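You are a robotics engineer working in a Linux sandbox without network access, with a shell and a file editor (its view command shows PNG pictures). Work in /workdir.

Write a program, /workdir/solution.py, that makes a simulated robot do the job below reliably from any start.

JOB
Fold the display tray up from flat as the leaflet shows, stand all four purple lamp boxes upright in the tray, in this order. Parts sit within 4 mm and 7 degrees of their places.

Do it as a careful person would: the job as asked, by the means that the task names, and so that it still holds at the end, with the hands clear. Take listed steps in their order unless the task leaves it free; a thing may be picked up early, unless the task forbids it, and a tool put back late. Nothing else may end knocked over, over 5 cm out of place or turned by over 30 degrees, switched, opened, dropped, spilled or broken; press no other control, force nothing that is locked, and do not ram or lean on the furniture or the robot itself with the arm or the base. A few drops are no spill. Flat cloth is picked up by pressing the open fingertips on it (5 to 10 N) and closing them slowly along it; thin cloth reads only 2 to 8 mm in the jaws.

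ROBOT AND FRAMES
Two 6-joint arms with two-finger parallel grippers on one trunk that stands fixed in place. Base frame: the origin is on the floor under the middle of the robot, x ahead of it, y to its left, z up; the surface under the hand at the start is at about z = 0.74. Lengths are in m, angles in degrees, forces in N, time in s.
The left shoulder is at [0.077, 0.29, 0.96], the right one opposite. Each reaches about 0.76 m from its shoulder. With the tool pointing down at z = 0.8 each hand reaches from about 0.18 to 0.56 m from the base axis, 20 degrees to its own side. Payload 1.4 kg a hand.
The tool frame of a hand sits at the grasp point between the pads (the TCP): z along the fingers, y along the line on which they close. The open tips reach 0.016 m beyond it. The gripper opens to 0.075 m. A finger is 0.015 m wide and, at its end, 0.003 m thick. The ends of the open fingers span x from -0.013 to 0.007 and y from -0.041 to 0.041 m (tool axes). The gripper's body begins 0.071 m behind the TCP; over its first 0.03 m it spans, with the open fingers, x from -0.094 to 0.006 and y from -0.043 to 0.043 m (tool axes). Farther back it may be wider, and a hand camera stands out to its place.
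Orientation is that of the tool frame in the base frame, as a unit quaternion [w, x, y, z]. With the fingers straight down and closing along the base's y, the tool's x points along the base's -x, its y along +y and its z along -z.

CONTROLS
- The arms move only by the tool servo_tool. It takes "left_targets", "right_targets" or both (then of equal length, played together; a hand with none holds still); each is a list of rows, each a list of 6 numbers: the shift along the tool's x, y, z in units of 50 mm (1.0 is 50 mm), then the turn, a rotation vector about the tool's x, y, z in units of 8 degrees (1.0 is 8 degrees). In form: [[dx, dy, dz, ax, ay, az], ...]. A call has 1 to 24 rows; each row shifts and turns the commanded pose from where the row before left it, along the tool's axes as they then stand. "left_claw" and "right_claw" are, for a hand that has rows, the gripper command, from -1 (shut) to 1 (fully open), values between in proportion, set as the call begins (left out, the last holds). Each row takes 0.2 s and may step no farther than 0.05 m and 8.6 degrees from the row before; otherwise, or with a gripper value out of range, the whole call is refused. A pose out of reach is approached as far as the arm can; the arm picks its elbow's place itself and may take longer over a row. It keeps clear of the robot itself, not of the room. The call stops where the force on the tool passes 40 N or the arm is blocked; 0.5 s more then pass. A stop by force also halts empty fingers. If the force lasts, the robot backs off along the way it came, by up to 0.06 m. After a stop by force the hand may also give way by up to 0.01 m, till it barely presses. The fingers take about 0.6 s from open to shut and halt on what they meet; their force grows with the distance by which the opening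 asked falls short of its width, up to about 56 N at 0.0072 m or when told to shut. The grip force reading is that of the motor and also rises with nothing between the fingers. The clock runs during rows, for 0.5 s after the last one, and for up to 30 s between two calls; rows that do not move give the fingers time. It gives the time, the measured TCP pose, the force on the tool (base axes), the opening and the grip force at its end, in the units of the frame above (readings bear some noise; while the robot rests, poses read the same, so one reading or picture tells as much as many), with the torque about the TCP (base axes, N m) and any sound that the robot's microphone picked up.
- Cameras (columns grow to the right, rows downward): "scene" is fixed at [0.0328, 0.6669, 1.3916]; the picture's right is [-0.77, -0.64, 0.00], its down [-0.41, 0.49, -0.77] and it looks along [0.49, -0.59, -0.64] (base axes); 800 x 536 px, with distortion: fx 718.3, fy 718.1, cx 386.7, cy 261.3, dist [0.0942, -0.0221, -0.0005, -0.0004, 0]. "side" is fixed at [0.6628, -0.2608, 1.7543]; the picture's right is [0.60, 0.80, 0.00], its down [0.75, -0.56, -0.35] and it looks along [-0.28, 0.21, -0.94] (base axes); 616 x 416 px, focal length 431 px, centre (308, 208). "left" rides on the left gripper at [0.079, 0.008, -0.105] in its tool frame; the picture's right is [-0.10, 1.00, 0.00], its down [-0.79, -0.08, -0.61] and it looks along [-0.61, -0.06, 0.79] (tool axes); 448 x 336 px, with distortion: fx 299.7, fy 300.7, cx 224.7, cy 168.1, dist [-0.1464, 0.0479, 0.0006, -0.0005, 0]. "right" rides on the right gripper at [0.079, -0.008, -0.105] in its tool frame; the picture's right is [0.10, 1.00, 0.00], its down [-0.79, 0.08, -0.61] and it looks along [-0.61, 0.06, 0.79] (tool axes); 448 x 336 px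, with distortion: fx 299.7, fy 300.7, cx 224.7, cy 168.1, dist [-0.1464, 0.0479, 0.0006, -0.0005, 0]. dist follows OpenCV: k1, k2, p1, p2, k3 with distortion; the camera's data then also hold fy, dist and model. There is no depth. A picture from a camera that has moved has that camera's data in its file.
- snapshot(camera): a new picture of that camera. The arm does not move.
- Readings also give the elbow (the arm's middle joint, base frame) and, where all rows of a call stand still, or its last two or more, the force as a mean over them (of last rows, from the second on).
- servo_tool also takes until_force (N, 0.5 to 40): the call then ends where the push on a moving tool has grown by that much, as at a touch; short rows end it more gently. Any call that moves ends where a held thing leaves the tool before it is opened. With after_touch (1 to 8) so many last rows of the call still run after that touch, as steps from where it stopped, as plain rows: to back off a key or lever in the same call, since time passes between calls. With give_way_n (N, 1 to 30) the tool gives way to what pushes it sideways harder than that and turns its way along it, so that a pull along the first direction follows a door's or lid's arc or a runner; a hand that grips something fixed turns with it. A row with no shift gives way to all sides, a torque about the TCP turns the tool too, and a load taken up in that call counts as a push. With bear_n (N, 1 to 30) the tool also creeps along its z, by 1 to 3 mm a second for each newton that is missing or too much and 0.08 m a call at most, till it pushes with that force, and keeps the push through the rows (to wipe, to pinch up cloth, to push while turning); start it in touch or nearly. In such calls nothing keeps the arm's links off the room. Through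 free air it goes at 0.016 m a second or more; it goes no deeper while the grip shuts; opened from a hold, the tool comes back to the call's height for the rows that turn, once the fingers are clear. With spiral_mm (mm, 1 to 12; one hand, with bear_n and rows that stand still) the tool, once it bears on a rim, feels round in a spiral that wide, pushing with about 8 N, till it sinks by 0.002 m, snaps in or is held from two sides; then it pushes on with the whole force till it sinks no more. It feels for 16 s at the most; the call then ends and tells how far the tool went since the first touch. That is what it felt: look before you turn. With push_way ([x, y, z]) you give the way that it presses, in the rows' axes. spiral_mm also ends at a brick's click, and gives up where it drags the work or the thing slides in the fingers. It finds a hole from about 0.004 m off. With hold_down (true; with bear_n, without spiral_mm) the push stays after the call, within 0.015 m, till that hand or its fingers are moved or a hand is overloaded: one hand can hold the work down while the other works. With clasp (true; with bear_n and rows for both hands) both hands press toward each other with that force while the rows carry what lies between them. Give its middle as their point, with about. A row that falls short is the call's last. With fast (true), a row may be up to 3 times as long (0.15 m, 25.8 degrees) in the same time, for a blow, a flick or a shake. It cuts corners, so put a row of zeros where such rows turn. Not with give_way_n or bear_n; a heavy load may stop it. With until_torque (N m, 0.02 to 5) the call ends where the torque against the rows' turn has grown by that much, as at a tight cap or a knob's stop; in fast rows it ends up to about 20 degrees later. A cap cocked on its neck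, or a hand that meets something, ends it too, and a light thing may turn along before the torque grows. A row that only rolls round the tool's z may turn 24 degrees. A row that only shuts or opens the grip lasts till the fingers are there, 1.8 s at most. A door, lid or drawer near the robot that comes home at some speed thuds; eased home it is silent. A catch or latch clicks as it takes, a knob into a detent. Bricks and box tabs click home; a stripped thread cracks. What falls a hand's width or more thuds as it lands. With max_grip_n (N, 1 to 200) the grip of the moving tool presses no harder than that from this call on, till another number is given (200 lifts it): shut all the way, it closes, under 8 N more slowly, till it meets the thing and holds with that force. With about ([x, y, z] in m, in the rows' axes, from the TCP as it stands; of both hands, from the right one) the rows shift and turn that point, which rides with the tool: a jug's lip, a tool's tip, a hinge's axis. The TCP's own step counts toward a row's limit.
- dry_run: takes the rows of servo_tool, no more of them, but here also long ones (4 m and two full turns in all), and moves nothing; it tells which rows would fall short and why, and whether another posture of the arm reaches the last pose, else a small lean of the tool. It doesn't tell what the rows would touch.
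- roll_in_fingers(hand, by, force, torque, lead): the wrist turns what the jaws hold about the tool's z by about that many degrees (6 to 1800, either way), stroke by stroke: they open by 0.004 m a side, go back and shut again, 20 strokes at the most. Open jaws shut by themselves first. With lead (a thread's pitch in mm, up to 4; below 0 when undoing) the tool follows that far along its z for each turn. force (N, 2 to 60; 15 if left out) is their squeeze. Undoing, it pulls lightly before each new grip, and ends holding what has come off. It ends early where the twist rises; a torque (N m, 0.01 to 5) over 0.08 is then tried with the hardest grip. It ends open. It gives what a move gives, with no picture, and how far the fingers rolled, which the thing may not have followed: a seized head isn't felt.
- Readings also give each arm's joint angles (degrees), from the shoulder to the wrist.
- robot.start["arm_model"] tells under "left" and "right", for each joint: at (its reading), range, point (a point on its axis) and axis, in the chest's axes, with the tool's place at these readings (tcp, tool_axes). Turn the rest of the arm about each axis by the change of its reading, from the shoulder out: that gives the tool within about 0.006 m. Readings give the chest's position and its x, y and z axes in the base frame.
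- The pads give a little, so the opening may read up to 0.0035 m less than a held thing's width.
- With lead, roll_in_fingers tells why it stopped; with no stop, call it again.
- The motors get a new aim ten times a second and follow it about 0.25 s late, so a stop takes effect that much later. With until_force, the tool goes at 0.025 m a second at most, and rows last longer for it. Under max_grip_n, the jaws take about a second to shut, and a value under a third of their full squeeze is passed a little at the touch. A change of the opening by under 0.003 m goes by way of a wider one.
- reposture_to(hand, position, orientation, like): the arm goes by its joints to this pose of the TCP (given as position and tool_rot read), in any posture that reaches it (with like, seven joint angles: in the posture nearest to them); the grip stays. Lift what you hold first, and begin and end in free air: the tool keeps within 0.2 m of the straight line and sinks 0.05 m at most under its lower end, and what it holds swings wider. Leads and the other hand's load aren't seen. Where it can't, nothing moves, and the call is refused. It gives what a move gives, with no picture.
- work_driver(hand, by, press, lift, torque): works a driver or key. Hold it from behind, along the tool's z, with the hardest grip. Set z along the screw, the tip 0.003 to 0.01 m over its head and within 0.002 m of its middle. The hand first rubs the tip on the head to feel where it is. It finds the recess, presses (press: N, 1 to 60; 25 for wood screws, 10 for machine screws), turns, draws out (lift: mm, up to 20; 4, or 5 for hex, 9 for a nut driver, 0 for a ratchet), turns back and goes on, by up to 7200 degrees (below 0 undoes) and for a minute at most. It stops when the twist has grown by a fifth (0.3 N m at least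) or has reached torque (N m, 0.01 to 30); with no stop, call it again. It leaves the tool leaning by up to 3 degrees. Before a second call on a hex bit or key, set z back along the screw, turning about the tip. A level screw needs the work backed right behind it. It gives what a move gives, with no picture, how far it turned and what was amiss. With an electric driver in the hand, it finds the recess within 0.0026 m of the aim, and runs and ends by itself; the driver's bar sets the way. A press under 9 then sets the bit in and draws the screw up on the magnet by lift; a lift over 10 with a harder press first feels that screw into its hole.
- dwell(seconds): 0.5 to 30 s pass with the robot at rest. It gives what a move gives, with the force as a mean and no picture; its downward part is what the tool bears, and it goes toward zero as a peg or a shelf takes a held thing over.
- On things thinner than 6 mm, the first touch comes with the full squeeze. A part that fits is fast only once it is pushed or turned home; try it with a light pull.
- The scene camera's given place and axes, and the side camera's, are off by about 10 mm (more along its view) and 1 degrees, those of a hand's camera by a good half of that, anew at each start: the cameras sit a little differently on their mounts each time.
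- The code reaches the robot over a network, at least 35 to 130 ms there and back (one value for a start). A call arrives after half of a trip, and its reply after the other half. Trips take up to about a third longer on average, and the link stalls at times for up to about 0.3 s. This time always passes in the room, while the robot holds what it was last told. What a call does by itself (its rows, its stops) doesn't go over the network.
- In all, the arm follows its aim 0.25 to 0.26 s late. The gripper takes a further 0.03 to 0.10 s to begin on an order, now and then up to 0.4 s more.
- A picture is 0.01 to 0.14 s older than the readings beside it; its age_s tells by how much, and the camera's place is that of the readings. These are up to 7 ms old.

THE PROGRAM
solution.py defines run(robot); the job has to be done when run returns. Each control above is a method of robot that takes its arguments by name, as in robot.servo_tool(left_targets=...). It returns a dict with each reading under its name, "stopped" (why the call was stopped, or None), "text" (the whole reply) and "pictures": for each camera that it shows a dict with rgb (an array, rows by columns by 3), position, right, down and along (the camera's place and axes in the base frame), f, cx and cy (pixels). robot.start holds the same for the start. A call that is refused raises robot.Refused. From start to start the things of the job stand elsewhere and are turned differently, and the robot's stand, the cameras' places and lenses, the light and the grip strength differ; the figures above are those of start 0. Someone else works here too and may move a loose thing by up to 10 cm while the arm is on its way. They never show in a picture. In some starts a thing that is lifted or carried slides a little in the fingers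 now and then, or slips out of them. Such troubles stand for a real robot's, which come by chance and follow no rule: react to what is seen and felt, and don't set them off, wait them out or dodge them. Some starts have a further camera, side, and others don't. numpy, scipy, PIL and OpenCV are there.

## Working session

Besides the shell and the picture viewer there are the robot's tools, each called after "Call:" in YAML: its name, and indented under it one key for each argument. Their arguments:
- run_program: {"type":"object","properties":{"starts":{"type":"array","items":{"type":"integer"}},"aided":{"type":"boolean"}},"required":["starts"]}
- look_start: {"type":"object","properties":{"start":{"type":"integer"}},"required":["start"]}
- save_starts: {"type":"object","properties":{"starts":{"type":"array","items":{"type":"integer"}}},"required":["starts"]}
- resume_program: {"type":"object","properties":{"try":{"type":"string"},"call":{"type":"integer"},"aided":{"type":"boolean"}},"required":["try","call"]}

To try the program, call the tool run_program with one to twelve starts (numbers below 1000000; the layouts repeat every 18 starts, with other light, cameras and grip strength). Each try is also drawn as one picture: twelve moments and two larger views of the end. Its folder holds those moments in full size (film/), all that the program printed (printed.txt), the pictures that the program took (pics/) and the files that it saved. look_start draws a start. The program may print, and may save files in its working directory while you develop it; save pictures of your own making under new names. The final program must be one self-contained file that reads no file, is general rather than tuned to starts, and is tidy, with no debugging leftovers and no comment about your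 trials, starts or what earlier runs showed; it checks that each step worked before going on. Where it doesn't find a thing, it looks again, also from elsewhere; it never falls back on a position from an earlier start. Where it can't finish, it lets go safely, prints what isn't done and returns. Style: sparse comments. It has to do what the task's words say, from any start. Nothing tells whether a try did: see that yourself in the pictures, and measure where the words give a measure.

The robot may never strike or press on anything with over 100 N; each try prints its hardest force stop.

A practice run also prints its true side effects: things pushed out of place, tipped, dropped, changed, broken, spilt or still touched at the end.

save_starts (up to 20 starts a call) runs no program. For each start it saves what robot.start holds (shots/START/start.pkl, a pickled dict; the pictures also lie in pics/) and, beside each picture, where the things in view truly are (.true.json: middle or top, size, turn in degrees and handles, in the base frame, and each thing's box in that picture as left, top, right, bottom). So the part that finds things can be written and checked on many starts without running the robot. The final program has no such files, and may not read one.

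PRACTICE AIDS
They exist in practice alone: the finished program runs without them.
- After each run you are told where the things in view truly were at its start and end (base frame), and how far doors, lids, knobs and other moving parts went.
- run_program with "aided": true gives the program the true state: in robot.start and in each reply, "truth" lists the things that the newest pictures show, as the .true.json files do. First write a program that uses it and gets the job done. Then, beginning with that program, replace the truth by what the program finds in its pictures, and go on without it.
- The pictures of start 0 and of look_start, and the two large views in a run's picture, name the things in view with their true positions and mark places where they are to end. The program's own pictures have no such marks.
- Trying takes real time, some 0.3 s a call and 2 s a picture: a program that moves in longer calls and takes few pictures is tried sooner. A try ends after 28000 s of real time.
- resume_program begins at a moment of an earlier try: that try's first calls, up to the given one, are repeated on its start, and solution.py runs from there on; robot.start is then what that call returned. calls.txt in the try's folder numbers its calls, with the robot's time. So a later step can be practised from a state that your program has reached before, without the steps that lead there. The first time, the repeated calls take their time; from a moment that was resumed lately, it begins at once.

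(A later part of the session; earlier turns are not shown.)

```bash
cd /workdir/dev; cat wall.py ends.py e9.py
```

```text
CREASE = .0465
class Wall:
    def __init__(s, rig, hand, k, side_lean, Y):
        s.rig, s.hand, s.k, s.Y = rig, hand, k, Y
        s.R0 = turn(x=-side_lean) @ down(-90); s.level = -3.; s.look()
    def look(s):
        s.W = Work(s.hand, *s.rig.tray())
        return s.rig.seen['back wall' if s.k > 0 else 'front wall']['now']
    def R(s, a): return turn(y=-s.k * a) @ s.R0
    def lean(s): return -s.k * angles(s.W.rot() @ s.R0.T)[1]
    def inner(s, w=None): return TIP + [.004, -s.k * ((w or s.hand.width) / 2 + .001), 0]
    def share(s):
        F, M = s.W.load(); return s.k * M[1] / max(F[2], 4) / (s.hand.width / 2 + .001)
    def rep(s, tag): s.W.rep(tag, 'lean %.1f sh %.1f' % (s.lean(), s.share()))
    def start(s):
        W, hand, k, R = s.W, s.hand, s.k, s.R
        a = s.level - 4; mid = [k * .072, s.Y]
        hand.go(W.at([*mid, .02], R(a)), width=.066, max_grip_n=200)
        hand.go(W.at([*mid, .003], R(a), [0, 0, -3]), step=.008)
        mid = W.point()[:2]
        def press(*fs, **kw): hand.go(*[W.at([*mid, .002], R(a), [0, 0, -f]) for f in fs], **kw)
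        press(6, 9, 12); s.rep('land')
        while s.share() < 0 and a < 8:
            a += 1.2 if s.share() < -.7 else .6; press(12)
        s.level = a; a -= .4; press(12, width=.054); s.rep('cl')
        mid = W.point()[:2]
        press(15, 19, 23)
        while s.share() < .7 and a < s.level + 3:
            a += .5; press(23)
        hand.go(wait=4, width=0, max_grip_n=14); s.rep('sq')
        near = s.inner(); n = W.point(near); n[2] = .002
        hand.go(*[W.at(n, R(a + b), [0, 0, -22], near) for b in (3, 9, 16)]); s.rep('rock')
        if hand.width > .044:
            hand.go(*[W.at(n, R(a + b), [0, 0, -19], near) for b in (24, 32, 39)], wait=2); s.rep('rock')
            hand.go(*[W.at(n, R(a + b), [0, 0, -10], near) for b in (29, 22, 16)])
        hand.go(W.at(n + [0, 0, .004], R(a + 16), off=near), width=.072, wait=1, max_grip_n=200)
    def fold(s):
        W, hand, k, R, level = s.W, s.hand, s.k, s.R, s.level
        c = np.array([k * CREASE, s.Y, .0015]); up = level + 2.5
        near = s.inner(.072); n = c - [k * .011, 0, -.001]
        hand.go(W.at(n + [0, 0, .05], R(level), off=near), W.at(n + [0, 0, .012], R(level), off=near), width=.072)
        hand.go(W.at(n + [0, 0, .004], R(level), off=near), W.at(n, R(level), [0, 0, -3], near), W.at(n, R(level), [0, 0, -6], near)); s.rep('land')
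        hand.go(width=0, wait=3); s.rep('close')
        if hand.width > .001:
            t = W.point(); flat = hand.width < .004
            if flat: c[0] = t[0] - k * t[2] * np.tan(np.radians(up - s.lean()))
            off = TIP + W.rot().T @ (c - t); a0 = s.lean(); top = up + 46 if flat else a0 + 38
            hand.go(*[W.at(c, R(b), [0, 0, -6], off) for b in np.linspace(a0, top, 8)], wait=1); s.rep('lean')
            if flat: s.rig.dwell(20); s.rep('held')
            hand.go(*[W.at(c, R(b), [0, 0, -3], off) for b in np.linspace(top, a0 if flat else top - 18, 8 if flat else 4)[1:]]); s.rep('back')
            hand.go(width=.04 if flat else .072, wait=2); s.rep('open')
    def run(s):
        s.W.hover([s.k * .072, s.Y, .09], s.R(s.level), .066, max_grip_n=200)
        for _ in range(7):
            angle = s.look()
            if angle > 72: return True
            s.start() if angle < 6 else s.fold()
            s.hand.go(s.W.at(s.W.point() + [0, 0, .05], s.W.rot()))
            s.W.hover([s.k * .06, s.Y, .08], s.R(s.level)); s.rep('off')
def long_wall(rig, hand, k, side_lean, Y=.09): return Wall(rig, hand, k, side_lean, Y).run()
def overfold(s, holds, top=50, z=.022):
    s.look(); W, hand, k, R = s.W, s.hand, s.k, s.R
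    c = np.array([k * CREASE, s.Y, .0015]); up = s.level + 2.5
    W.hover([k * .052, s.Y, .08], R(up), .04, max_grip_n=200)
    hand.go(W.at([k * .052, s.Y, z], R(up))); hand.go(W.at([k * .048, s.Y, z], R(up)), width=0, wait=2); s.rep('close')
    t = W.point(); t[0] = c[0]
    off = TIP + W.rot().T @ (c - t)
    hand.go(*[W.at(c, R(b), [0, 0, -min(10, 3 + 2 * i)], off) for i, b in enumerate(np.linspace(up, up + top, 8))], wait=1); s.rep('lean')
    for t in holds: s.rig.dwell(t)
    s.rep('held')
    hand.go(*[W.at(c, R(b), [0, 0, -3], off) for b in np.linspace(up + top, up, 8)[1:]])
    hand.go(width=.04, wait=2); hand.go(W.at([k * .052, s.Y, .08], R(up))); s.rep('off')
HOLD_R = turn(x=-20) @ down(-90)
class Holder:
    def __init__(s, rig, hand, k):
        s.rig, s.hand, s.k, s.W = rig, hand, k, Work(hand, *rig.tray()); W = s.W
        s.p = np.array([k * CREASE, .035, .018])
        W.hover(s.p + [k * .008, .02, .08], HOLD_R, .06, max_grip_n=200)
        hand.go(W.at(s.p + [k * .008, 0, 0], HOLD_R)); hand.go(W.at(s.p, HOLD_R), width=0, wait=2)
        s.p[2] = W.point()[2]; s.press(); W.rep('hold')
    def pressed(s, f=20): return [s.W.at(s.p, HOLD_R, [0, 0, -f * x]) for x in (0, .35, .7, 1)]
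    def press(s, f=20): s.hand.go(*s.pressed(f))
    def tilt(s, a):
        c = np.array([s.p[0], .1257, 0]); off = TIP + HOLD_R.T @ (c - s.p)
        s.hand.go(*s.pressed()[::-1], s.W.at(c, turn(x=-a) @ HOLD_R, [0, 0, 2], off), step=.01); s.W.rep('tilt')
    def release(s):
        c = np.array([s.p[0], s.p[1], .0015]); off = TIP + HOLD_R.T @ (c - s.p)
        s.hand.go(*s.pressed()[:0:-1], s.W.at(c, turn(y=-s.k * 14) @ HOLD_R, [0, 0, -5], off), s.W.at(s.p, HOLD_R, [0, 0, -2])); s.hand.go(width=.045, wait=1)
        s.hand.go(s.W.at(s.p + [0, .03, .1], HOLD_R)); s.W.rep('released')
def ear(rig, hand, k):
    W = Work(hand, *rig.tray()); R = turn(x=-35) @ down(-90); pin = TIP - [.011, 0, 0]
    def at(a, f, z=.027, gap=0):
        c, s = np.cos(np.radians(a)), np.sin(np.radians(a)); n = np.array([-k * c, -s, 0])
        reach = abs(c) * .009 + s * .003 + .002 + gap
        return W.at(np.array([k * .047, .1225, z]) + .027 * np.array([-k * s, c, 0]) - reach * n, R, f * n, pin)
    hand.go(at(0, 0, .085, .018), width=0); hand.go(at(0, 0, gap=.018)); W.rep('ear')
    for seg in ((0, 20, 40), (60, 80), (100, 120, 138)):
        hand.go(*[at(a, 1.5 + a / 60) for a in seg], step=.015); W.rep('push')
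    rig.dwell(15); W.rep('held')
    hand.go(*[at(a, 0) for a in (110, 85, 65)], at(65, 0, .085, .01), step=.02); W.rep('off')
def end_wall(rig, hand, holder):
    W = Work(hand, *rig.tray()); X = -.005
    def under(phi, lam, f):
        p, e = np.radians([phi, 110 - lam])
        return W.at([X, .1257 + .114 * np.cos(p) - .028 * np.cos(e) + .002, .0015 + .114 * np.sin(p) - .028 * np.sin(e)], turn(x=-lam) @ down(), f * np.array([0, -np.sin(p + .6), np.cos(p + .6)]))
    R = turn(x=-45) @ down()
    hand.go(W.at([X, .26, .09], turn(x=-25) @ down()), W.at([X, .26, .014], R)); W.rep('ready')
    holder.tilt(8)
    hand.go(W.at([X, .222, .014], R), step=.02); W.rep('under')
    rig.play({hand: [under(24, 45, 1), under(28, 45, 1), under(32, 44, 1.5), under(36, 42, 1.5)], holder.hand: holder.pressed()}, step=.015); W.rep('lift')
    hand.go(*[under(phi, lam, 2) for phi, lam in ((48, 34), (60, 24), (72, 12))], step=.015); W.rep('raise')
    w = .05; pad = TIP - [0, w / 2, 0]
    def on(Y, z, fy, fz, pad=pad): return W.at([X, Y, z], down(), [0, fy, fz], pad)
    hand.go(on(.14, .088, -2, 0), width=w, step=.015); W.rep('up')
    for p in ((.115, .088, -3, 0), (.097, .078, -3, -2), (.086, .062, -2, -3), (.085, .045, 0, -4)):
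        hand.go(on(*p), step=.01); W.rep('roll')
    rig.snap(holder.hand.name); rig.snap(hand.name)
    hand.go(W.at([X, .113, .028], down(), [0, 0, -4]), width=.034, step=.01); W.rep('tuck')
    hand.go(W.at([X, .120, .015], down(), [0, 0, -4]), width=.022, step=.01); W.rep('tuck'); rig.snap(holder.hand.name)
    hand.go(W.at([X, .122, .008], down(), [0, 0, -4]), width=.012, wait=2, step=.01); W.rep('pinch'); rig.snap(holder.hand.name)
    hand.go(W.at([X, .122, .008], down(), [0, 0, -8]), width=0, wait=4, max_grip_n=10); W.rep('pinch'); rig.snap(holder.hand.name)
    hand.go(W.at([X, .122, .004], down(), [0, 0, -20]), step=.005); W.rep('down'); rig.snap(holder.hand.name)
    hand.go(W.at([X, .122, .01], down()), width=.04, wait=2, max_grip_n=200); W.rep('open')
    hand.go(W.at([X, .122, .1], down())); W.rep('off'); rig.snap(hand.name)

def run(robot):
    rig = Rig(robot); hand = rig.left; X = 0
    W = Work(hand, *rig.tray()); R = down()
    H = Work(rig.right, *rig.tray())
    rig.right.go(width=.045, wait=2); rig.right.go(H.at([-CREASE, .05, .09], HOLD_R), H.at([0, .25, .16], HOLD_R)); H.rep('released')
    W = Work(hand, *rig.tray())
    R = down(-90)
    W.hover([0, .125, .08], R, 0)
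    hand.go(W.at([0, .125, .058], R)); W.rep('above')
    for f in (4, 8, 14, 22):
        hand.go(W.at([0, .125, .055], R, [0, 0, -f]), wait=1); W.rep('press')
    hand.go(W.at([0, .125, .08], R)); W.rep('off'); rig.snap('left')
    R = turn(x=-10) @ down(-90)
    for k in (1, -1):
        hand.go(W.at([k * .05, .06, .08], R), width=.04); hand.go(W.at([k * .05, .06, .025], R)); hand.go(W.at([k * .0465, .06, .025], R), width=0, wait=2); W.rep('grip')
        c = np.array([k * CREASE, .06, .0015]); off = TIP + R.T @ (c - [k * .0465, .06, .025])
        hand.go(W.at(c, turn(y=-k * 6) @ R, [0, 0, -8], off), wait=2); W.rep('lean')
        hand.go(W.at(c, R, [0, 0, -2], off)); hand.go(width=.04, wait=2); hand.go(W.at([k * .05, .06, .08], R)); W.rep('off')
    W.hover([0, .1, .13], down(-90)); rig.snap('left'); rig.dwell(10); W.rep('end')
```

```bash
cd /workdir/dev; cat vis.py model.py
```

```text
class View:
    """An undistorted picture with its camera's pose."""
    def __init__(s, pic):
        rgb = np.asarray(pic['rgb']); h, w = rgb.shape[:2]; pad = 20
        K = np.array([[pic['f'], 0, pic['cx']], [0, pic.get('fy', pic['f']), pic['cy']], [0, 0, 1]], float)
        s.K = K + [[0, 0, pad], [0, 0, pad], [0, 0, 0]]
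        mx, my = cv2.initUndistortRectifyMap(K, np.array(pic.get('dist', np.zeros(5)), float), None, s.K, (w + 2 * pad, h + 2 * pad), cv2.CV_32FC1)
        s.valid = (mx > .5) & (mx < w - 1.5) & (my > .5) & (my < h - 1.5)
        s.rgb = cv2.remap(rgb, mx, my, cv2.INTER_LINEAR).astype(np.float32) * s.valid[..., None]
        s.p = np.array(pic['position'], float)
        s.R = Rot.from_matrix(np.array([pic['right'], pic['down'], pic['along']], float).T).as_matrix()
        r, g, b = cv2.GaussianBlur(s.rgb, (0, 0), .7).transpose(2, 0, 1)
        s.red, s.tint = r, g - r
        s.green = (g - r) / (g + r + 12)
    def project(s, X, pose=None):
        p, R = pose or (s.p, s.R); c = (X - p) @ R
        return (c[..., :2] / np.maximum(c[..., 2:], .02)) * s.K[[0, 1], [0, 1]] + s.K[:2, 2]
    def rays(s, uv):
        d = (np.asarray(uv, float) - s.K[:2, 2]) / s.K[[0, 1], [0, 1]]
        return np.concatenate([d, np.ones_like(d[..., :1])], -1) @ s.R.T
    def onto(s, uv, z):
        d = s.rays(uv); return s.p + d * ((z - s.p[2]) / np.minimum(d[..., 2:], -1e-3))
    def sample(s, image, uv):
        return cv2.remap(image, uv[..., 0].astype(np.float32), uv[..., 1].astype(np.float32), cv2.INTER_LINEAR)
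def fingertips(views, expected):
    """The two fingertips in pictures taken with the same opening: what is dark in all of them."""
    light = np.max([cv2.GaussianBlur(v.rgb[..., 1] / np.percentile(v.rgb[..., 1], 75), (0, 0), .6) for v in views], 0)
    tips = []
    for u, v in np.round(expected).astype(int):
        patch = cv2.resize(light[v - 45:v + 60, u - 45:u + 45], None, fx=4, fy=4, interpolation=cv2.INTER_LINEAR)
        dark = patch < (np.percentile(patch, 4) + np.median(patch[:40])) / 2
        n, labels, stats, _ = cv2.connectedComponentsWithStats(dark.astype(np.uint8))
        rows, cols = np.nonzero(labels == 1 + stats[1:, 4].argmax()); top = np.sort(rows)[30]
        tips.append([u - 45 + (cols[rows < top + 16].mean() - 1.5) / 4, v - 45 + (top - 1.5) / 4])
    return np.array(tips)
CREASE, END, CARD = .0466, .1257, .003
SHAPE = dict(wall=.0994, ear=.1647, earx=.0969, ch1=.1389, ch2=.0816, outer=.0479, oy=.1795, top=.0436, inner=.0407, iy=.237)
def panels(q=SHAPE):
    """Each panel: its parent, a point and the axis of its crease, and its outline on the flat blank."""
    def band(x0, y0, x1, y1): return [(x0, y0), (x1, y1), (-x1, y1), (-x0, y0)]
    out = {'floor': (None, None, None, band(CREASE, -END, CREASE, END))}
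    for k in (1, -1):
        out['wall', k] = 'floor', (k * CREASE, 0), (0, -k), np.array([(CREASE, -.1224), (q['wall'], -.1224), (q['wall'], .1224), (CREASE, .1224)]) * (k, 1)
        for j in (1, -1):
            out['ear', k, j] = ('wall', k), (0, j * .1224), (j, 0), np.array([(.0495, .1224), (q['earx'], .1224), (q['earx'], q['ch1']), (q['ch2'], q['ear']), (.0535, q['ear']), (.0495, .1595)]) * (k, j)
    for j in (1, -1):
        out['outer', j] = 'floor', (0, j * END), (j, 0), band(q['outer'], j * END, q['outer'], j * q['oy'])
        out['top', j] = ('outer', j), (0, j * .1788), (j, 0), band(q['top'], j * .1788, q['top'], j * .1857)
        out['inner', j] = ('top', j), (0, j * .1857), (j, 0), band(q['top'], j * .1857, q['inner'], j * q['iy'])
    return {n: (a, b, c, np.array([(x, y, z) for z in (0, CARD) for x, y in d])) for n, (a, b, c, d) in out.items()}
PANELS = panels()
def corners(folds, table=PANELS):
    """The corners of all panels in the tray's frame, as one array."""
    frames, out = {}, []
    for name, (parent, point, axis, shape) in table.items():
        R, t = frames.get(parent, (np.eye(3), np.zeros(3)))
        if folds.get(name):
            H = cv2.Rodrigues(np.radians(folds[name]) * np.array([*axis, 0.]))[0]; c = np.array([*point, CARD / 2])
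            R, t = R @ H, t + R @ (c - H @ c)
        frames[name] = R, t; out.append(shape @ R.T + t)
    return np.vstack(out)
SPANS = np.cumsum([0] + [len(p[3]) for p in PANELS.values()])
def hulls(uv):
    return [a + cv2.convexHull(uv[a:b].astype(np.float32), returnPoints=False)[:, 0] for a, b in zip(SPANS, SPANS[1:])]
def outline(uv, rings, gap=5):
    """Points on the silhouette as (corner, corner, share), with their outward normals."""
    I, J, T, N, own = [], [], [], [], []
    for n, ring in enumerate(rings):
        for i, j in zip(ring, np.roll(ring, -1)):
            d = uv[j] - uv[i]; length = np.hypot(*d)
            if not 7 < length < 3000: continue
            t = np.arange(3.5, length - 3, gap) / length
            I += [i] * len(t); J += [j] * len(t); T += list(t); N += [(d[1] / length, -d[0] / length)] * len(t); own += [n] * len(t)
    I, J, T, N, own = map(np.array, (I, J, T, N, own))
    at = uv[I] + T[:, None] * (uv[J] - uv[I]); free = np.ones(len(T), bool)
    for n, ring in enumerate(rings):
        d = np.roll(uv[ring], -1, 0) - uv[ring]; m = d[:, ::-1] * (1, -1) / (np.hypot(*d.T)[:, None] + 1e-9)
        for out in (0, 4):
            free &= (own == n) | (((at + out * N) @ m.T - (uv[ring] * m).sum(1)).max(1) > 1)
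    return I[free], J[free], T[free, None], N[free]
def edges(view, at, normal, reach):
    """Where, along each normal, something bright gives way to the table."""
    steps = np.arange(-reach - 4, reach + 4.5, .5); side = normal[:, ::-1] * (1, -1)
    line = at[:, None] + steps[:, None] * normal[:, None]
    def along(image): return sum(view.sample(image, line + d * side[:, None]) for d in (-1.5, 0, 1.5)) / 3
    tint, red, green, ok = along(view.tint), along(view.red), along(view.green), along(view.valid.astype(np.float32)) > .99
    rise = tint[:, 10:-6] - tint[:, 6:-10]
    good = (green[:, 14:-2] > .14) & (green[:, 2:-14] < green[:, 14:-2] * .55) & (np.maximum(red[:, :-16], red[:, 4:-12]) > red[:, 14:-2] + 30) & ok[:, :-16] & ok[:, 16:]
    a, b, c = rise[:, :-2], rise[:, 1:-1], rise[:, 2:]
    score = np.where(good[:, 1:-1] & (b >= a) & (b > c) & (b > 12), b, 0) * (1 - .6 * np.abs(steps[9:-9]) / reach)
    best = np.arange(len(at)), score.argmax(1)
    return score[best] > 0, steps[9:-9][best[1]] + (.25 * (a - c) / np.minimum(a - 2 * b + c, -1e-6))[best]
def fit(view, picture_of, spread, reaches=(24, 14, 8, 5, 3, 3), rings_of=hulls):
    """Adjusts parameters (0 with the given spread beforehand) till the outline lies on the edges in the picture."""
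    x = np.zeros(len(spread)); h, w = view.valid.shape
    for reach in reaches:
        uv = picture_of(x); I, J, T, N = outline(uv, rings_of(uv))
        at = uv[I] + T * (uv[J] - uv[I]); keep = (at > 0).all(1) & (at < (w, h)).all(1)
        if keep.sum() < 12: return x, 0, np.diag(np.square(spread))
        found, shift = edges(view, at[keep], N[keep], reach)
        I, J, T, N, at = (a[keep][found] for a in (I, J, T, N, at)); goal = (at * N).sum(1) + shift[found] - .4
        def miss(x):
            uv = picture_of(x); return ((uv[I] + T * (uv[J] - uv[I])) * N).sum(1) - goal
        r = miss(x); D = np.array([(miss(x + d) - r) * 100 for d in np.diag(spread) / 100]).T.reshape(len(r), len(x)); dx = np.zeros(len(x))
        for _ in range(6):
            wt = 1 / (1 + ((r + D @ dx) / (reach / 5)) ** 2) / max(1, reach / 4) ** 2 / 2
            H = D.T * wt @ D + np.eye(len(x)); dx = -np.linalg.solve(H, D.T * wt @ r + x / spread)
        x = x + dx * spread
    view.debug = at + N * shift[found][:, None], r + D @ dx
    return x, int((np.abs(r + D @ dx) < 1.5).sum()), np.linalg.inv(H) * np.outer(spread, spread)
```

```bash
cd /workdir/dev; cat b4.py b5.py b6.py e10.py mont.py show.sh; ls ../runs ../shots/0 ../shots/0/pics; cat ../shots/0/pics/000_side.true.json | head -c 3000
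```

```text
exec(open('lib1.py').read()); exec(open('vis.py').read()); exec(open('model.py').read())
import pickle
from scipy.optimize import least_squares
old=pickle.load(open('../tmp/poses.pkl','rb')); out={}
for st in (14,16,17):
    D=pickle.load(open('../runs/036_start%d/data.pkl'%st,'rb')); t=D['truth']['']; A=turn(z=t['yaw']+90); o=np.array([*t['centre'][:2],.74]); C=corners({})@A.T+o
    for h in ('left','right'):
        S=[(i,s,View(s['pic'])) for i,s in enumerate(D['shots']) if s['hand']==h]; op=[e for e in S if e[1]['width']>.07]
        _,s,v=op[0]; p,R=s['pose']; w=np.mean([e[1]['width'] for e in op])
        T=np.array([[.007,k*(w/2+.0015),.016] for k in (-1,1)]); ex=v.project(p+T@R.T)
        tips=[fingertips([e[2] for e in op[a:a+4]],ex) for a in (0,4,8)]; tp=fingertips([e[2] for e in op],ex)
        f=least_squares(lambda x:np.r_[(v.project(p+T@R.T,(v.p+R@x[:3],v.R@turn(z=x[3])))-tp).ravel(),x[3]/.6*.5],np.zeros(4),x_scale=[.001]*3+[1])
        print(st,h,'spread',np.ptp(tips,axis=0).ravel().round(1),'mount',(f.x[:3]*1000).round(1),f.x[3].round(2),f.fun.round(1)[:4])
        mp=np.mean([e[1]['pose'][1].T@(e[2].p-e[1]['pose'][0]) for e in S],0)+f.x[:3]; mR=R.T@v.R@turn(z=f.x[3]); rows=[]
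        for i,s,v in S:
            p0=old[st,i][0]; x,n,cov=fit(v,lambda x:v.project(C,(p0[0]+x[:3],turn(*x[3:6])@p0[1])),np.array([.03]*3+[5]*3),(14,8,5,3,3))
            cp,cR=p0[0]+x[:3],turn(*x[3:6])@p0[1]; tR=cR@mR.T; tp_=cp-tR@mp; p,R=s['pose']
            rows.append(dict(cp=cp,cR=cR,cov=cov,n=n,pose=(p,R),aim=s['aim'],mp=mp,mR=mR,true=(tp_,tR)))
            if st==16 and h=='left' or st==17 and h=='right': print('  ',i,n,((tp_+tR@TIP-p-R@TIP)*1000).round(1),angles(tR@R.T).round(1),'tool',angles(R.T@tR).round(1),'sd',(np.sqrt(np.diag(cov))[3:]).round(1),joints(1 if h=='left' else -1,p,R)[1].round())
        out[st,h]=rows
pickle.dump(out,open('../tmp/cal.pkl','wb'))
exec(open('lib1.py').read())
import pickle
from scipy.optimize import least_squares
cal=pickle.load(open('../tmp/cal.pkl','rb')); keys=list(cal)
def feats(side,r):
    p,R=r['pose']; q=joints(side,p,R)[1]; J=jacobian(side,p,R)
    c=p+R@[-.04,0,-.11]; g=J.T@np.r_[[0,0,-1],np.cross(c-p,[0,0,-1])]
    lag=joints(side,*r['aim'])[1]-q
    return q,g,np.sin(np.radians(q[1])),np.sin(np.radians(q[1]+q[2]-13.76)),np.tanh(lag/.15)
for k in keys:
    for r in cal[k]: r['f']=feats(1 if k[1]=='left' else -1,r); r['L']=np.linalg.cholesky(np.linalg.inv(r['cov']*.3+np.diag([.0004]*3+[.1]*3)**2)).T
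def resid(x,use,tip=False):
    out=[]; sh=x[:14]*use; T=[]
    for n,k in enumerate(keys):
        y=x[14+n*12:26+n*12]; ty=x[14+72+3*(n//2):][:3]; side=1 if k[1]=='left' else -1
        for r in cal[k]:
            q,g,s1,s2,b=r['f']; dq=y[:6]+sh[:6]*g*10+sh[6:12]*b+[0,sh[12]*s1,sh[13]*s2,0,0,0]
            p,R=forward(side,q+dq); p0,R0=forward(side,q); p=p+r['pose'][0]-p0
            p=turn(z=ty[2])@(p-[.38,0,0])+[.38+ty[0]/1000,ty[1]/1000,0]; R=turn(z=ty[2])@R
            cp,cR=p+R@(r['mp']+y[6:9]/1000),R@r['mR']@turn(*y[9:12])
            out.append(r['L']@np.r_[cp-r['cp'],angles(cR@r['cR'].T)])
            if r['cov'][3,3]<.2: T.append(np.r_[(p+R@TIP-r['true'][0]-r['true'][1]@TIP)*1000,angles(R@r['true'][1].T)])
        out.append(y/([3]*6+[1.5]*3+[.6]*3))
        if n%2==0: out.append(ty/[.4,.4,.3])
    return np.array(T) if tip else np.concatenate(out+[x[:14]/5])
x0=np.zeros(95); r0=resid(x0,np.ones(14)); Jm=np.array([(resid(x0+d,np.ones(14))-r0)/.05 for d in np.eye(95)*.05]).T
for name,use in (('offsets',np.zeros(14)),('grav',np.r_[np.ones(6),np.zeros(6),1,1]),('back',np.r_[np.zeros(6),np.ones(6),0,0]),('all',np.ones(14))):
    x=x0.copy(); m=np.r_[use,np.ones(81)]>0
    for it in range(6):
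        r=resid(x,use); w=1/np.sqrt(1+(r/2)**2) if it else r*0+1
        x[m]-=np.linalg.lstsq(Jm[:,m]*w[:,None],r*w,rcond=None)[0]
    T=resid(x,use,True)
    print(name,'cost %.0f'%(resid(x,use)**2).sum(),len(r),'tip rms',T.std(0).round(2),'mean',T.mean(0).round(2),'shared',x[:14].round(2))
    if name in('offsets','all'): print(x[14:86].reshape(6,12).round(1),x[86:].round(1))
exec(open('lib1.py').read()); exec(open('vis.py').read()); exec(open('model.py').read())
import pickle,json,glob
ims=[]
for st in [0,1,2,3,4,5,7,8,9,10,11,12,13,14,15,16,17]:
    s=pickle.load(open('../shots/%d/start.pkl'%st,'rb')); th={}
    for f in glob.glob('../shots/%d/pics/*.true.json'%st):
        for t in json.load(open(f))['things']: th[t['name'],tuple(t['centre'])]=t
    X,Y=np.meshgrid(np.arange(.95,0,-.004),np.arange(.75,-.75,-.004),indexing='ij'); G=np.stack([X,Y,X*0+.74],-1)
    v=View(s['pictures']['side']); im=v.sample(v.rgb,v.project(G)); g=v.sample(v.green,v.project(G))>.2
    v=View(s['pictures']['scene']); im2=v.sample(v.rgb,v.project(G)); g2=v.sample(v.green,v.project(G))>.2
    im=np.where((g2&~g|(im.sum(-1)==0))[...,None],im2,im).astype(np.uint8)[...,::-1].copy()
    px=lambda x,y:(int((.75-y)/.004),int((.95-x)/.004))
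    for (n,c),t in th.items():
        if n=='purple lamp box': cv2.circle(im,px(*c[:2]),9,(255,0,255),2)
        if n=='leaflet': cv2.circle(im,px(*c[:2]),4,(0,0,255),-1); print(st,c,t.get('size'),t.get('yaw'),end='; ')
    for x in (.37,.55): cv2.line(im,px(x,.5),px(x,-.5),(0,255,255),1)
    cv2.putText(im,str(st),(4,18),0,.7,(0,255,255),2); ims.append(im)
ims+=[ims[0]*0]*3
cv2.imwrite('../tmp/a.png',np.vstack([np.hstack(ims[i:i+5]) for i in range(0,20,5)]))
import pickle
def run(robot):
    rig = Rig(robot); out = []
    def shot(h, tag):
        r = robot.snapshot(camera=h.name); p = r['pictures'][h.name]
        out.append(dict(tag=tag, hand=h.name, pic=p, pose=h.pose, width=h.width, q=rig.last[h.name + '_joint angles'], aim=h.aim))
    o, yaw = rig.tray()
    for h, other in ((rig.left, rig.right), (rig.right, rig.left)):
        other.go((np.array([.3, .38 * other.side, .98]), down()))
        W = Work(h, o, yaw)
        h.go(W.at([0, .15, .16], down()), wait=2); shot(h, 'a')
        h.go(width=0, wait=4); shot(h, 'shut'); h.go(width=.04, wait=3); shot(h, 'half'); h.go(width=.075, wait=2)
        for pt, R in (([-.03, .15, .12], down()), ([0, .22, .12], turn(x=-25) @ down()), ([0, .2, .12], turn(x=-45) @ down()), ([-.04, .05, .2], turn(y=15) @ down()),
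                      ([0, .15, .18], down(-45)), ([0, .16, .12], down(-90)), ([.05, .12, .12], turn(x=-10) @ down(-90)), ([-.05, .12, .12], turn(x=-20) @ down(-90)),
                      ([0, .14, .12], turn(x=-35) @ down(-90)), ([0, .1, .2], turn(x=20) @ down(-90)), ([0, .06, .12], turn(y=-30) @ down(-90)), ([0, .16, .12], down(-90)), ([0, .15, .16], down())):
            h.go(W.at(pt, R), wait=2); shot(h, 'p')
    pickle.dump(dict(shots=out, truth=rig.seen, start={k: v for k, v in robot.start.items() if k != 'pictures'}), open('data.pkl', 'wb'))
    P({k: v for k, v in out[0]['pic'].items() if k != 'rgb'})
import sys,cv2,numpy as np,glob,os
# usage: mont.py out cols width files...
out,cols,w=sys.argv[1],int(sys.argv[2]),int(sys.argv[3])
ims=[]
for f in sys.argv[4:]:
    crop=None
    if ':' in f: f,c=f.split(':'); crop=list(map(int,c.split(',')))
    im=cv2.imread(f)
    if crop: im=im[crop[1]:crop[3],crop[0]:crop[2]]
    im=cv2.resize(im,(w,int(im.shape[0]*w/im.shape[1])),interpolation=cv2.INTER_CUBIC if w>im.shape[1] else cv2.INTER_AREA)
    cv2.putText(im,os.path.basename(f)[:-4],(4,14),0,.45,(0,255,255),1); ims.append(im)
h=max(i.shape[0] for i in ims)
ims=[np.pad(i,((0,h-i.shape[0]),(0,0),(0,0))) for i in ims]
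while len(ims)%cols: ims.append(np.zeros_like(ims[0]))
cv2.imwrite(out,np.vstack([np.hstack(ims[i:i+cols]) for i in range(0,len(ims),cols)]))
#!/bin/bash
d=$(ls -d /workdir/runs/* | tail -1); cd $d; [ -f log.txt ] && cat log.txt
cd pics 2>/dev/null || exit 0; f=$(ls *.png | grep -v ^000); [ -n "$f" ] && python3 /workdir/dev/mont.py /workdir/tmp/a.png ${1:-4} ${2:-400} $f; exit 0
../runs:
002_start10
003_start17
004_start17
005_start17
006_start17
007_start17
008_start17
009_start17
010_start17
011_start17
012_start17
013_start17
014_start17
015_start17
016_start17
017_start17
018_start17
019_start17
020_start17
021_start17
022_start35
022_start53
022_start71
023_start35
024_start17
025_start17
026_start17
027_start17
028_start17
029_start17
030_start17
031_start17
032_start17
033_start17
034_start17
035_start17
036_start14
036_start16
036_start17

../shots/0:
pics
start.pkl

../shots/0/pics:
000_left.json
000_left.png
000_left.true.json
000_right.json
000_right.png
000_right.true.json
000_scene.json
000_scene.png
000_scene.true.json
000_side.json
000_side.png
000_side.true.json
{"time_s": 0.0, "things": [{"name": "display tray", "centre": [0.508, -0.009, 0.741], "size": [0.251, 0.093, 0.003], "yaw": -76.0, "tilt": 0, "foot_top_z": [0.74, 0.743], "box": [306, 192, 398, 294]}, {"name": "purple lamp box", "centre": [0.39, 0.394, 0.788], "size": [0.054, 0.054, 0.097], "yaw": 158.0, "tilt": 0, "foot_top_z": [0.74, 0.837], "box": [428, 88, 467, 131]}, {"name": "purple lamp box", "centre": [0.54, 0.366, 0.788], "size": [0.054, 0.054, 0.097], "yaw": -86.0, "tilt": 0, "foot_top_z": [0.74, 0.837], "box": [459, 134, 504, 179]}, {"name": "purple lamp box", "centre": [0.357, -0.145, 0.788], "size": [0.054, 0.054, 0.097], "yaw": -62.0, "tilt": 0, "foot_top_z": [0.74, 0.837], "box": [252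, 199, 286, 240]}, {"name": "purple lamp box", "centre": [0.511, -0.41, 0.788], "size": [0.054, 0.054, 0.097], "yaw": -73.0, "tilt": 0, "foot_top_z": [0.74, 0.837], "box": [188, 327, 233, 366]}, {"name": "display tray left front ear", "centre": [0.403, 0.111, 0.741], "handles": [[0.403, 0.126, 0.741]], "moves": "turns", "axis": [0.97, 0.25, 0.0], "pivot": [0.406, 0.091, 0.741], "now": 0.0, "shut_open": [90.0, 0.0], "box": [351, 173, 375, 192]}, {"name": "display tray left wall top", "centre": [0.462, 0.168, 0.741], "moves": "turns", "axis": [0.97, 0.25, 0.0], "pivot": [0.463, 0.164, 0.741], "now": -0.0, "shut_open": [90.0, 0.0], "box": [381, 176, 411, 197]}, {"name": "display tray left outer wall", "centre": [0.47, 0.139, 0.741], "moves": "turns", "axis": [0.97, 0.25, 0.0], "pivot": [0.476, 0.113, 0.741], "now": 0.0, "shut_open": [90.0, 0.0], "box": [368, 177, 411, 214]}, {"name": "display tray left inner wall", "centre": [0.455, 0.196, 0.741], "handles": [[0.451, 0.213, 0.741]], "moves": "turns", "axis": [0.97, 0.25, 0.0], "pivot": [0.462, 0.171, 0.741], "now": -0.0, "shut_open": [90.0, 0.0], "box": [383, 162, 421, 195]}, {"name": "display tray front wall", "centre": [0.437, -0.027, 0.741], "moves": "turns", "axis": [-0.25, 0.97, 0.0], "pivot": [0.462, -0.021, 0.741], "now": -0.0, "shut_open": [90.0, 0.0], "box": [290, 181, 367, 268]}, {"name": "display tray right front ear", "centre": [0.474, -0.165, 0.741], "handles": [[0.481, -0.178, 0.741]], "moves": "turns", "axis": [-0.97, -0.25, 0.0], "pivot": [0.466, -0.146, 0.741], "now": 0.0, "shut_open": [90.0, 0.0], "box": [285, 255, 306, 281]}, {"name": "display tray left back ear", "centre": [0.542, 0.146, 0.741], "handles": [[0.534, 0.16, 0.741]], "moves": "turns", "axis": [0.97, 0.25, 0.0], "pivot": [0.549, 0.128, 0.741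], "now": 0.0, "shut_open": [90.0, 0.0], "box": [399, 204, 419, 226]}, {"name": "display tray right outer wall", "centre": [0.545, -0.157, 0.741], "moves": "turns", "axis": [-0.97, -0.25, 0.0], "pivot": [0.539, -0.131, 0.741], "now": 0.0, "shut_open": [90.0, 0.0], "box": [292, 270, 337, 313]}, {"name": "display tray right wall top", "centre": [0.553, -0.186, 0.741], "moves": "turns", "axis": [-0.97, -0.25, 0.0], "pivot": [0.552, -0.182, 0.741], "now": -0.0, "shut_open": [90.0, 0.0], "box
```

View /workdir/start0/pics/000_scene.png

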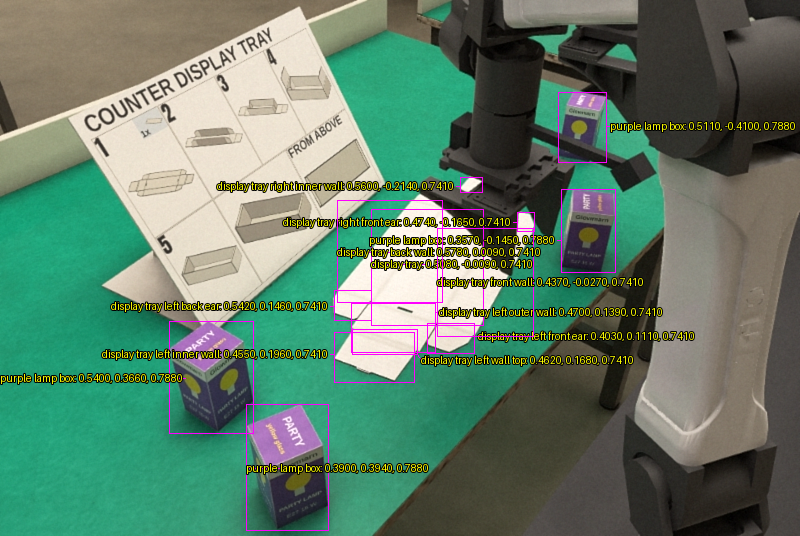

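```bash
cd /workdir/runs; for d in 028 030 032 034 035; do ls ${d}_start17/pics/*.png; done; cat 035_start17/log.txt; cat 033_start17/log.txt | tail -30; ls 035_start17 035_start17/film
```

```text
028_start17/pics/131_scene.png
028_start17/pics/133_right.png
028_start17/pics/136_right.png
028_start17/pics/141_right.png
028_start17/pics/142_left.png
028_start17/pics/146_left.png
028_start17/pics/149_left.png
030_start17/pics/151_right.png
030_start17/pics/152_left.png
030_start17/pics/155_right.png
030_start17/pics/157_right.png
030_start17/pics/159_right.png
030_start17/pics/161_right.png
030_start17/pics/165_left.png
032_start17/pics/163_right.png
032_start17/pics/164_left.png
032_start17/pics/167_right.png
032_start17/pics/169_right.png
032_start17/pics/171_right.png
032_start17/pics/174_right.png
032_start17/pics/177_left.png
034_start17/pics/186_left.png
034_start17/pics/195_left.png
034_start17/pics/213_left.png
035_start17/pics/193_left.png
035_start17/pics/212_left.png
2/301 released r [ -1.9 250.9 161.2] F [ 0 -1 -1] w 44.7/0 bw=83 fw=87 lbe=89 lfe=89 liw=98 low=90 lwt=81 T[0.376, -0.012, 0, 0]
5/306 above l [  1.2 125.1  59.8] F [0 0 0] w 0.0/44 bw=83 fw=87 lbe=89 lfe=89 liw=98 low=90 lwt=81 T[0.376, -0.012, 0, 0]
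6/307 press l [ -0.5 124.6  56. ] F [ 0  0 -4] w 0.0/45 bw=83 fw=87 lbe=89 lfe=89 liw=97 low=90 lwt=82 T[0.376, -0.012, 0, 0]
7/308 press l [ -0.8 124.4  55.5] F [ 0  0 -8] w 0.0/44 bw=83 fw=87 lbe=89 lfe=89 liw=95 low=90 lwt=84 T[0.376, -0.012, 0, 0]
8/309 press l [ -1.1 123.6  54.4] F [  0   0 -13] w 0.0/45 bw=83 fw=87 lbe=89 lfe=89 liw=90 low=90 lwt=89 T[0.376, -0.012, 0, 0]
9/310 press l [ -1.8 123.4  53.9] F [  0   0 -21] w 0.0/44 bw=83 fw=87 lbe=89 lfe=89 liw=90 low=90 lwt=90 T[0.376, -0.012, 0, 0]
10/311 off l [ -3.  129.   73.7] F [ 0 -1  3] w 0.0/44 bw=83 fw=87 lbe=89 lfe=89 liw=90 low=89 lwt=90 T[0.376, -0.012, 0, 0]
14/315 grip l [49.7 58.7 28.6] F [ 0  0 -1] w 2.1/58 bw=92 fw=87 lbe=89 lfe=89 liw=90 low=90 lwt=90 T[0.38, -0.012, 0, 0]
15/316 lean l [46.1 58.5 33.7] F [  1   0 -12] w 2.3/58 bw=92 fw=87 lbe=89 lfe=89 liw=90 low=90 lwt=90 T[0.379, -0.012, 0, 5]
18/320 off l [48.3 59.5 77.3] F [0 0 1] w 40.1/0 bw=91 fw=87 lbe=89 lfe=89 liw=90 low=90 lwt=90 T[0.378, -0.012, -1, 0]
21/323 grip l [-47.8  60.1  26.2] F [0 0 0] w 2.1/58 bw=91 fw=87 lbe=89 lfe=89 liw=90 low=89 lwt=90 T[0.375, -0.013, 0, 0]
22/324 lean l [-46.1  60.3  26.7] F [ 0  0 -7] w 2.1/58 bw=91 fw=92 lbe=89 lfe=89 liw=90 low=90 lwt=90 T[0.375, -0.013, 0, 1]
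25/328 off l [-50.3  60.9  77. ] F [0 0 2] w 39.9/0 bw=91 fw=88 lbe=89 lfe=89 liw=90 low=90 lwt=90 T[0.375, -0.013, 0, 0]
29/341 end l [ -0.5  98.6 130.8] F [ 0  0 -1] w 39.9/0 bw=91 fw=88 lbe=89 lfe=89 liw=90 low=90 lwt=90 T[0.375, -0.013, 0, 0]
1/284 pinch l [ -2.2 116.8  21.7] F [ 0  0 -7] w 14.9/19 bw=84 fw=87 lbe=90 lfe=90 liw=95 low=90 lwt=74 T[0.376, -0.012, 0, 0]
  EXTRA heard click []
  STOP stopped in row 3 (left hand): the held thing left the tool; the commanded pose is now the measured one
2/286 pinch l [ -3.  119.2  20.4] F [0 0 0] w 9.9/2 bw=83 fw=87 lbe=89 lfe=89 liw=99 low=90 lwt=80 T[0.376, -0.012, 0, 0]
3/287 pinch l [ -2.9 119.5  19. ] F [ 0  0 -5] w 9.2/9 bw=83 fw=87 lbe=89 lfe=89 liw=99 low=90 lwt=81 T[0.376, -0.012, 0, 0]
4/288 pinch l [ -3.  119.5  19.1] F [ 0  0 -5] w 9.0/22 bw=83 fw=87 lbe=89 lfe=89 liw=99 low=90 lwt=81 T[0.376, -0.012, 0, 0]
5/290 pinch l [ -3.  119.5  19.1] F [ 0  0 -6] w 8.6/58 bw=83 fw=87 lbe=89 lfe=89 liw=99 low=90 lwt=81 T[0.376, -0.012, 0, 0]
6/292 down l [ -2.5 121.   18.1] F [  0   0 -22] w 8.4/58 bw=83 fw=87 lbe=89 lfe=89 liw=99 low=90 lwt=81 T[0.376, -0.012, 0, 0]
8/293 ease l [ -2.8 120.5  17.4] F [  0   0 -22] w 9.0/15 bw=83 fw=87 lbe=89 lfe=89 liw=99 low=90 lwt=82 T[0.376, -0.012, 0, 0]
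9/295 ease l [ -3.4 119.2   2.6] F [  0   1 -13] w 11.8/16 bw=83 fw=87 lbe=90 lfe=90 liw=98 low=90 lwt=81 T[0.376, -0.012, 0, 0]
11/296 open l [ -9.6 123.9   8.2] F [ 0 -1  3] w 39.7/0 bw=83 fw=87 lbe=89 lfe=89 liw=98 low=90 lwt=81 T[0.376, -0.012, 0, 0]
12/297 off l [ -5.8 123.8  95.8] F [ 0 -1  2] w 39.7/0 bw=83 fw=87 lbe=89 lfe=89 liw=98 low=90 lwt=81 T[0.376, -0.012, 0, 0]
035_start17:
calls.txt
film
film.png
log.txt
pics
printed.txt
solution.py

035_start17/film:
00_296s.png
01_296s.png
02_313s.png
03_313s.png
04_313s.png
05_313s.png
06_330s.png
07_330s.png
08_330s.png
09_330s.png
10_341s.png
11_341s.png
```

```bash
cd /workdir/runs; cat 027_start17/log.txt; cat ../dev/e3.py ../dev/e4.py
```

```text
6/9 land l [69.2 89.4  2.8] F [  0   0 -12] w 65.7/0 lean -6.9 sh -1.1  T[0.376, -0.001, -3, 0]
10/13 cl l [69.8 88.2  1.5] F [  0   0 -11] w 54.0/0 lean -3.6 sh 0.8  T[0.374, -0.001, -3, 0]
13/22 sq l [67.4 88.9 -0.1] F [  0   0 -23] w 52.5/9 lean -4.0 sh 0.9  T[0.374, -0.001, -3, 0]
14/23 rock l [65.5 88.   5.3] F [  2   0 -20] w 51.4/12 lean 11.7 sh 1.3 bw=18 T[0.374, -0.001, -3, 0]
15/25 rock l [60.6 89.1 10.4] F [ -3   1 -12] w 48.7/17 lean 34.6 sh 0.6 bw=40 T[0.374, -0.001, -3, 0]
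20/31 off l [58.8 89.8 81.1] F [0 0 1] w 72.5/0 lean -3.0 sh -0.1 bw=15 T[0.373, -0.001, -3, 0]
22/33 land l [71.7 86.5  1.9] F [ 1  0 -6] w 72.5/1 lean -3.3 sh 1.0 bw=15 T[0.373, -0.001, -3, 0]
23/35 close l [73.3 85.2 21.5] F [  3  -1 -15] w 16.6/58 lean -3.6 sh 5.5 bw=41 T[0.368, -0.001, -3, 0]
24/37 lean l [35.9 83.5 30.4] F [  9   0 -14] w 2.1/58 lean 30.3 sh 8.1 bw=122 T[0.38, -0.004, -3, 0]
25/39 back l [56.7 82.8 36.2] F [ 3  0 -8] w 2.1/58 lean 15.4 sh 4.3 bw=107 T[0.393, -0.005, -3, 0]
26/40 open l [57.8 85.9 23.6] F [ 1  0 -2] w 71.6/0 lean 14.9 sh -0.3 bw=61 T[0.388, -0.005, -2, 0]
29/44 off l [59.8 89.5 81.7] F [0 0 0] w 71.6/0 lean -3.1 sh -0.1 bw=61 T[0.387, -0.005, -2, 0]
31/46 land l [72.3 85.1  2.2] F [ 1  0 -6] w 71.6/0 lean -3.1 sh 0.9 bw=61 T[0.387, -0.005, -2, 0]
32/48 close l [49.7 86.5  3.4] F [ 3  0 -8] w 2.1/58 lean -8.2 sh 7.1 bw=83 T[0.389, -0.005, -2, 0]
33/50 lean l [46.8 84.2 12.9] F [  7  -1 -11] w 2.5/58 lean 44.4 sh 42.3 bw=123 fw=10 T[0.386, -0.005, -3, 10]
34/71 held l [46.5 83.1 10.6] F [  7  -1 -10] w 2.3/58 lean 44.6 sh 34.1 bw=126 fw=8 T[0.385, -0.006, -3, 8]
35/73 back l [48.4 84.   6. ] F [ 0  0 -4] w 2.1/58 lean -7.9 sh -3.1 bw=84 T[0.388, -0.007, -2, 1]
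36/74 open l [41.8 85.9  4.5] F [ 1  0 -4] w 39.9/0 lean -9.8 sh -1.7 bw=75 T[0.388, -0.007, -2, 0]
39/77 off l [59.2 88.7 77.7] F [0 0 0] w 39.9/0 lean -3.9 sh 0.6 bw=75 T[0.387, -0.007, -2, 0]
44/83 land l [-77.6 105.4   4.3] F [  1  -1 -16] w 65.7/0 lean -6.7 sh -0.9 bw=75 T[0.387, -0.007, -2, 0]
54/92 cl l [-73.2 106.1   1.7] F [ -1   0 -11] w 54.2/2 lean -0.6 sh -0.1 bw=75 T[0.387, -0.007, -2, 0]
57/100 sq l [-73.8 108.4   0.3] F [ -1   0 -20] w 53.8/15 lean 0.2 sh 1.1 bw=75 T[0.387, -0.007, -2, 0]
58/102 rock l [-70.4 107.3  10.8] F [ -2   0 -19] w 53.1/12 lean 16.0 sh 1.7 bw=75 fw=18 T[0.387, -0.007, -2, 0]
59/104 rock l [-63.6 105.5  23.1] F [ -1  -1 -18] w 48.3/16 lean 38.9 sh 1.1 bw=74 fw=40 T[0.388, -0.007, -2, 0]
64/109 off l [-60.  100.   79.1] F [0 0 0] w 72.2/0 lean 1.0 sh 0.1 bw=74 fw=16 T[0.388, -0.007, -2, 0]
66/112 land l [-77.9 100.8   3.4] F [ 0 -1 -6] w 72.2/0 lean 2.0 sh 0.7 bw=74 fw=16 T[0.388, -0.007, -2, 0]
67/113 close l [-76.   98.4  19.6] F [  1  -4 -18] w 18.1/58 lean 1.2 sh 4.6 bw=74 fw=37 T[0.394, -0.007, -1, 0]
68/116 lean l [-25.6  97.8  42.4] F [ -6  -2 -11] w 2.1/58 lean 31.2 sh 9.4 bw=74 fw=118 T[0.394, -0.008, -1, 0]
69/117 back l [-36.4  97.8  43.4] F [ -4  -3 -12] w 2.1/58 lean 14.9 sh 8.9 bw=74 fw=102 T[0.393, -0.008, -1, 0]
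70/119 open l [-67.7 103.2  23. ] F [ 0 -1  0] w 71.4/0 lean 20.9 sh 0.3 bw=74 fw=59 T[0.394, -0.008, -2, 0]
73/122 off l [-59.6 100.   79.2] F [0 0 0] w 71.4/0 lean 1.1 sh -0.1 bw=74 fw=59 T[0.394, -0.008, -2, 0]
75/124 land l [-78.5  99.5   3.2] F [ 0 -1 -6] w 71.4/0 lean 1.9 sh 0.8 bw=74 fw=59 T[0.394, -0.008, -2, 0]
76/126 close l [-69.2  99.1   3.5] F [-2 -1 -4] w 2.1/58 lean -0.2 sh 24.5 bw=74 fw=87 T[0.375, -0.008, -1, 0]
  REACH [-0.069   0.1     0.0015] 0.48012270063200047 [-24.  74.  57.  90. -38.  72.]
77/128 lean l [-61.2  98.2  27.6] F [ -3  -2 -11] w 2.3/58 lean 47.8 sh 37.3 bw=74 fw=121 T[0.375, -0.008, -2, 11]
78/149 held l [-61.   98.   22.2] F [ -3  -2 -10] w 2.1/59 lean 47.6 sh 31.8 bw=74 fw=125 T[0.376, -0.009, -1, 8]
79/151 back l [-67.8  98.4   5.4] F [ 0  0 -5] w 2.1/58 lean -0.1 sh 5.5 bw=74 fw=88 low=2 T[0.375, -0.009, -1, 2]
80/153 open l [-74.   99.6   3.3] F [ 1  0 -4] w 39.9/0 lean 1.2 sh 0.2 bw=74 fw=74 T[0.375, -0.009, -2, 0]
83/155 off l [-61.2 100.3  78.8] F [0 0 1] w 39.9/0 lean 0.9 sh 0.1 bw=74 fw=74 T[0.375, -0.009, -2, 0]
calls 84
def run(robot):
    b=Bot(robot); T=Tray(b.truth)
    rng=np.random.default_rng(0)
    for RH,RL,pl,pr in ((rv([30,0,0])@down(90),rv([-15,0,0])@rv([0,-15,0])@down(-90),[-.03,.29,0],[0,-.29,0]),
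                        (down(0),down(-20),[.12,.2,0],[.11,-.32+.2,0])):
        pl=np.array(pl);pr=np.array(pr)
        b.go(right=T.pose(pr+[0,0,.14],RH),left=T.pose(pl+[0,0,.14],RL),claw=dict(left=-1,right=-1)); log(b)
        b.go(right=T.pose(pr+[0,0,.02],RH),left=T.pose(pl+[0,0,.02],RL)); log(b)
        for i in range(16):
            d=np.array([*rng.uniform(-.012,.012,2),-rng.uniform(.01,.025)])
            if i==0: d[:2]=0
            w=rv(rng.uniform(-2,2,3))
            b.go(right=[T.pose(pr+d,w@RH)],left=[T.pose(pl+d,w@RL)]); 
            b.go(right=[b.cmd['right']]*3,left=[b.cmd['left']]*3); log(b,'c')
        b.go(right=T.pose(pr+[0,0,.14],RH),left=T.pose(pl+[0,0,.14],RL)); log(b)
def run(robot):
    b=Bot(robot); T=Tray(b.truth)
    def offs(): 
        w=b.last['left_grip_width']/2+.001; return np.array([0,-w,.016]),np.array([0,w,.016])
    def tilt(): return ang(T.R.T@b.pose('left')[1]@R0.T)[1]
    def rep(tag):
        n,f=offs(); F=T.R.T@felt(b,'left')
        P(tag,'| near',(T.tip(b.pose('left'),n)*1000).round(1),'far',(T.tip(b.pose('left'),f)*1000).round(1),'tilt %.1f'%tilt(),F.round(1),'w',b.last['left_grip_width'],b.last['left_gripper_force'],'%.1f'%fw(),ang_line(b.last['truth']).replace('=-0','=0'))
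    def L(tip,a,off,F=(0,0,0)): return ff('left',T.pose(tip,rv([0,a,0])@R0,off),T.R@F,off)
    def fw(): return [x['now'] for x in b.last['truth'] if x['name'].endswith('back wall')][0]
    R0=rv([-10,0,0])@down(-90)
    mid=np.array([0,0,.016])
    b.go(right=([.35,-.25,.95],down(0)),left=L([.067,.07,.12],7,mid),claw=dict(left=.8))
    b.go(left=L([.067,.07,.02],7,mid))
    b.go(left=L([.067,.07,.0],7,mid),step=.005); rep('land')
    t=T.tip(b.pose('left'),mid); lo=1
    for a in np.arange(6,-5,-.7):
        b.go(left=L([t[0],t[1],.002],a,mid,[0,0,-16]),step=.005); rep('a%.1f'%a)
        z=T.tip(b.pose('left'),offs()[1])[2]; lo=min(lo,z)
        if z>lo+.0005: break
    n=T.tip(b.pose('left'),offs()[0])
    a=tilt()
    b.go(left=[L(n,a,offs()[0],[0,0,-24])]*4,claw=dict(left=-1),kw=dict(max_grip_n=10)); rep('sq')
    b.go(left=[L(n,a,offs()[0],[0,0,-24])]*4,claw=dict(left=-1),kw=dict(max_grip_n=18)); rep('sq')
    b.snap('left')
    for i in range(1,13):
        b.go(left=L(n,a-4*i,offs()[0],[0,0,-24+i*.6]),claw=dict(left=-1),kw=dict(max_grip_n=18)); rep('r%d'%i)
        if i%3==0: b.snap('left')
        if b.last['left_grip_width']<.03: break
    b.go(left=[b.cmd['left']]*4,claw=dict(left=1)); rep('open')
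    b.go(left=L(n+[0,0,.03],a-4*i,offs()[0])); rep('off')
    b.go(left=[b.cmd['left']]*20); rep('off')
    b.snap('left')
```

```bash
cd /workdir/runs; python3 ../dev/mont.py ../tmp/a.png 3 560 034_start17/pics/*.png 035_start17/pics/*.png 032_start17/pics/163_right.png 028_start17/pics/133_right.png 028_start17/pics/149_left.png 032_start17/pics/177_left.png
```

```text
(no output)
```

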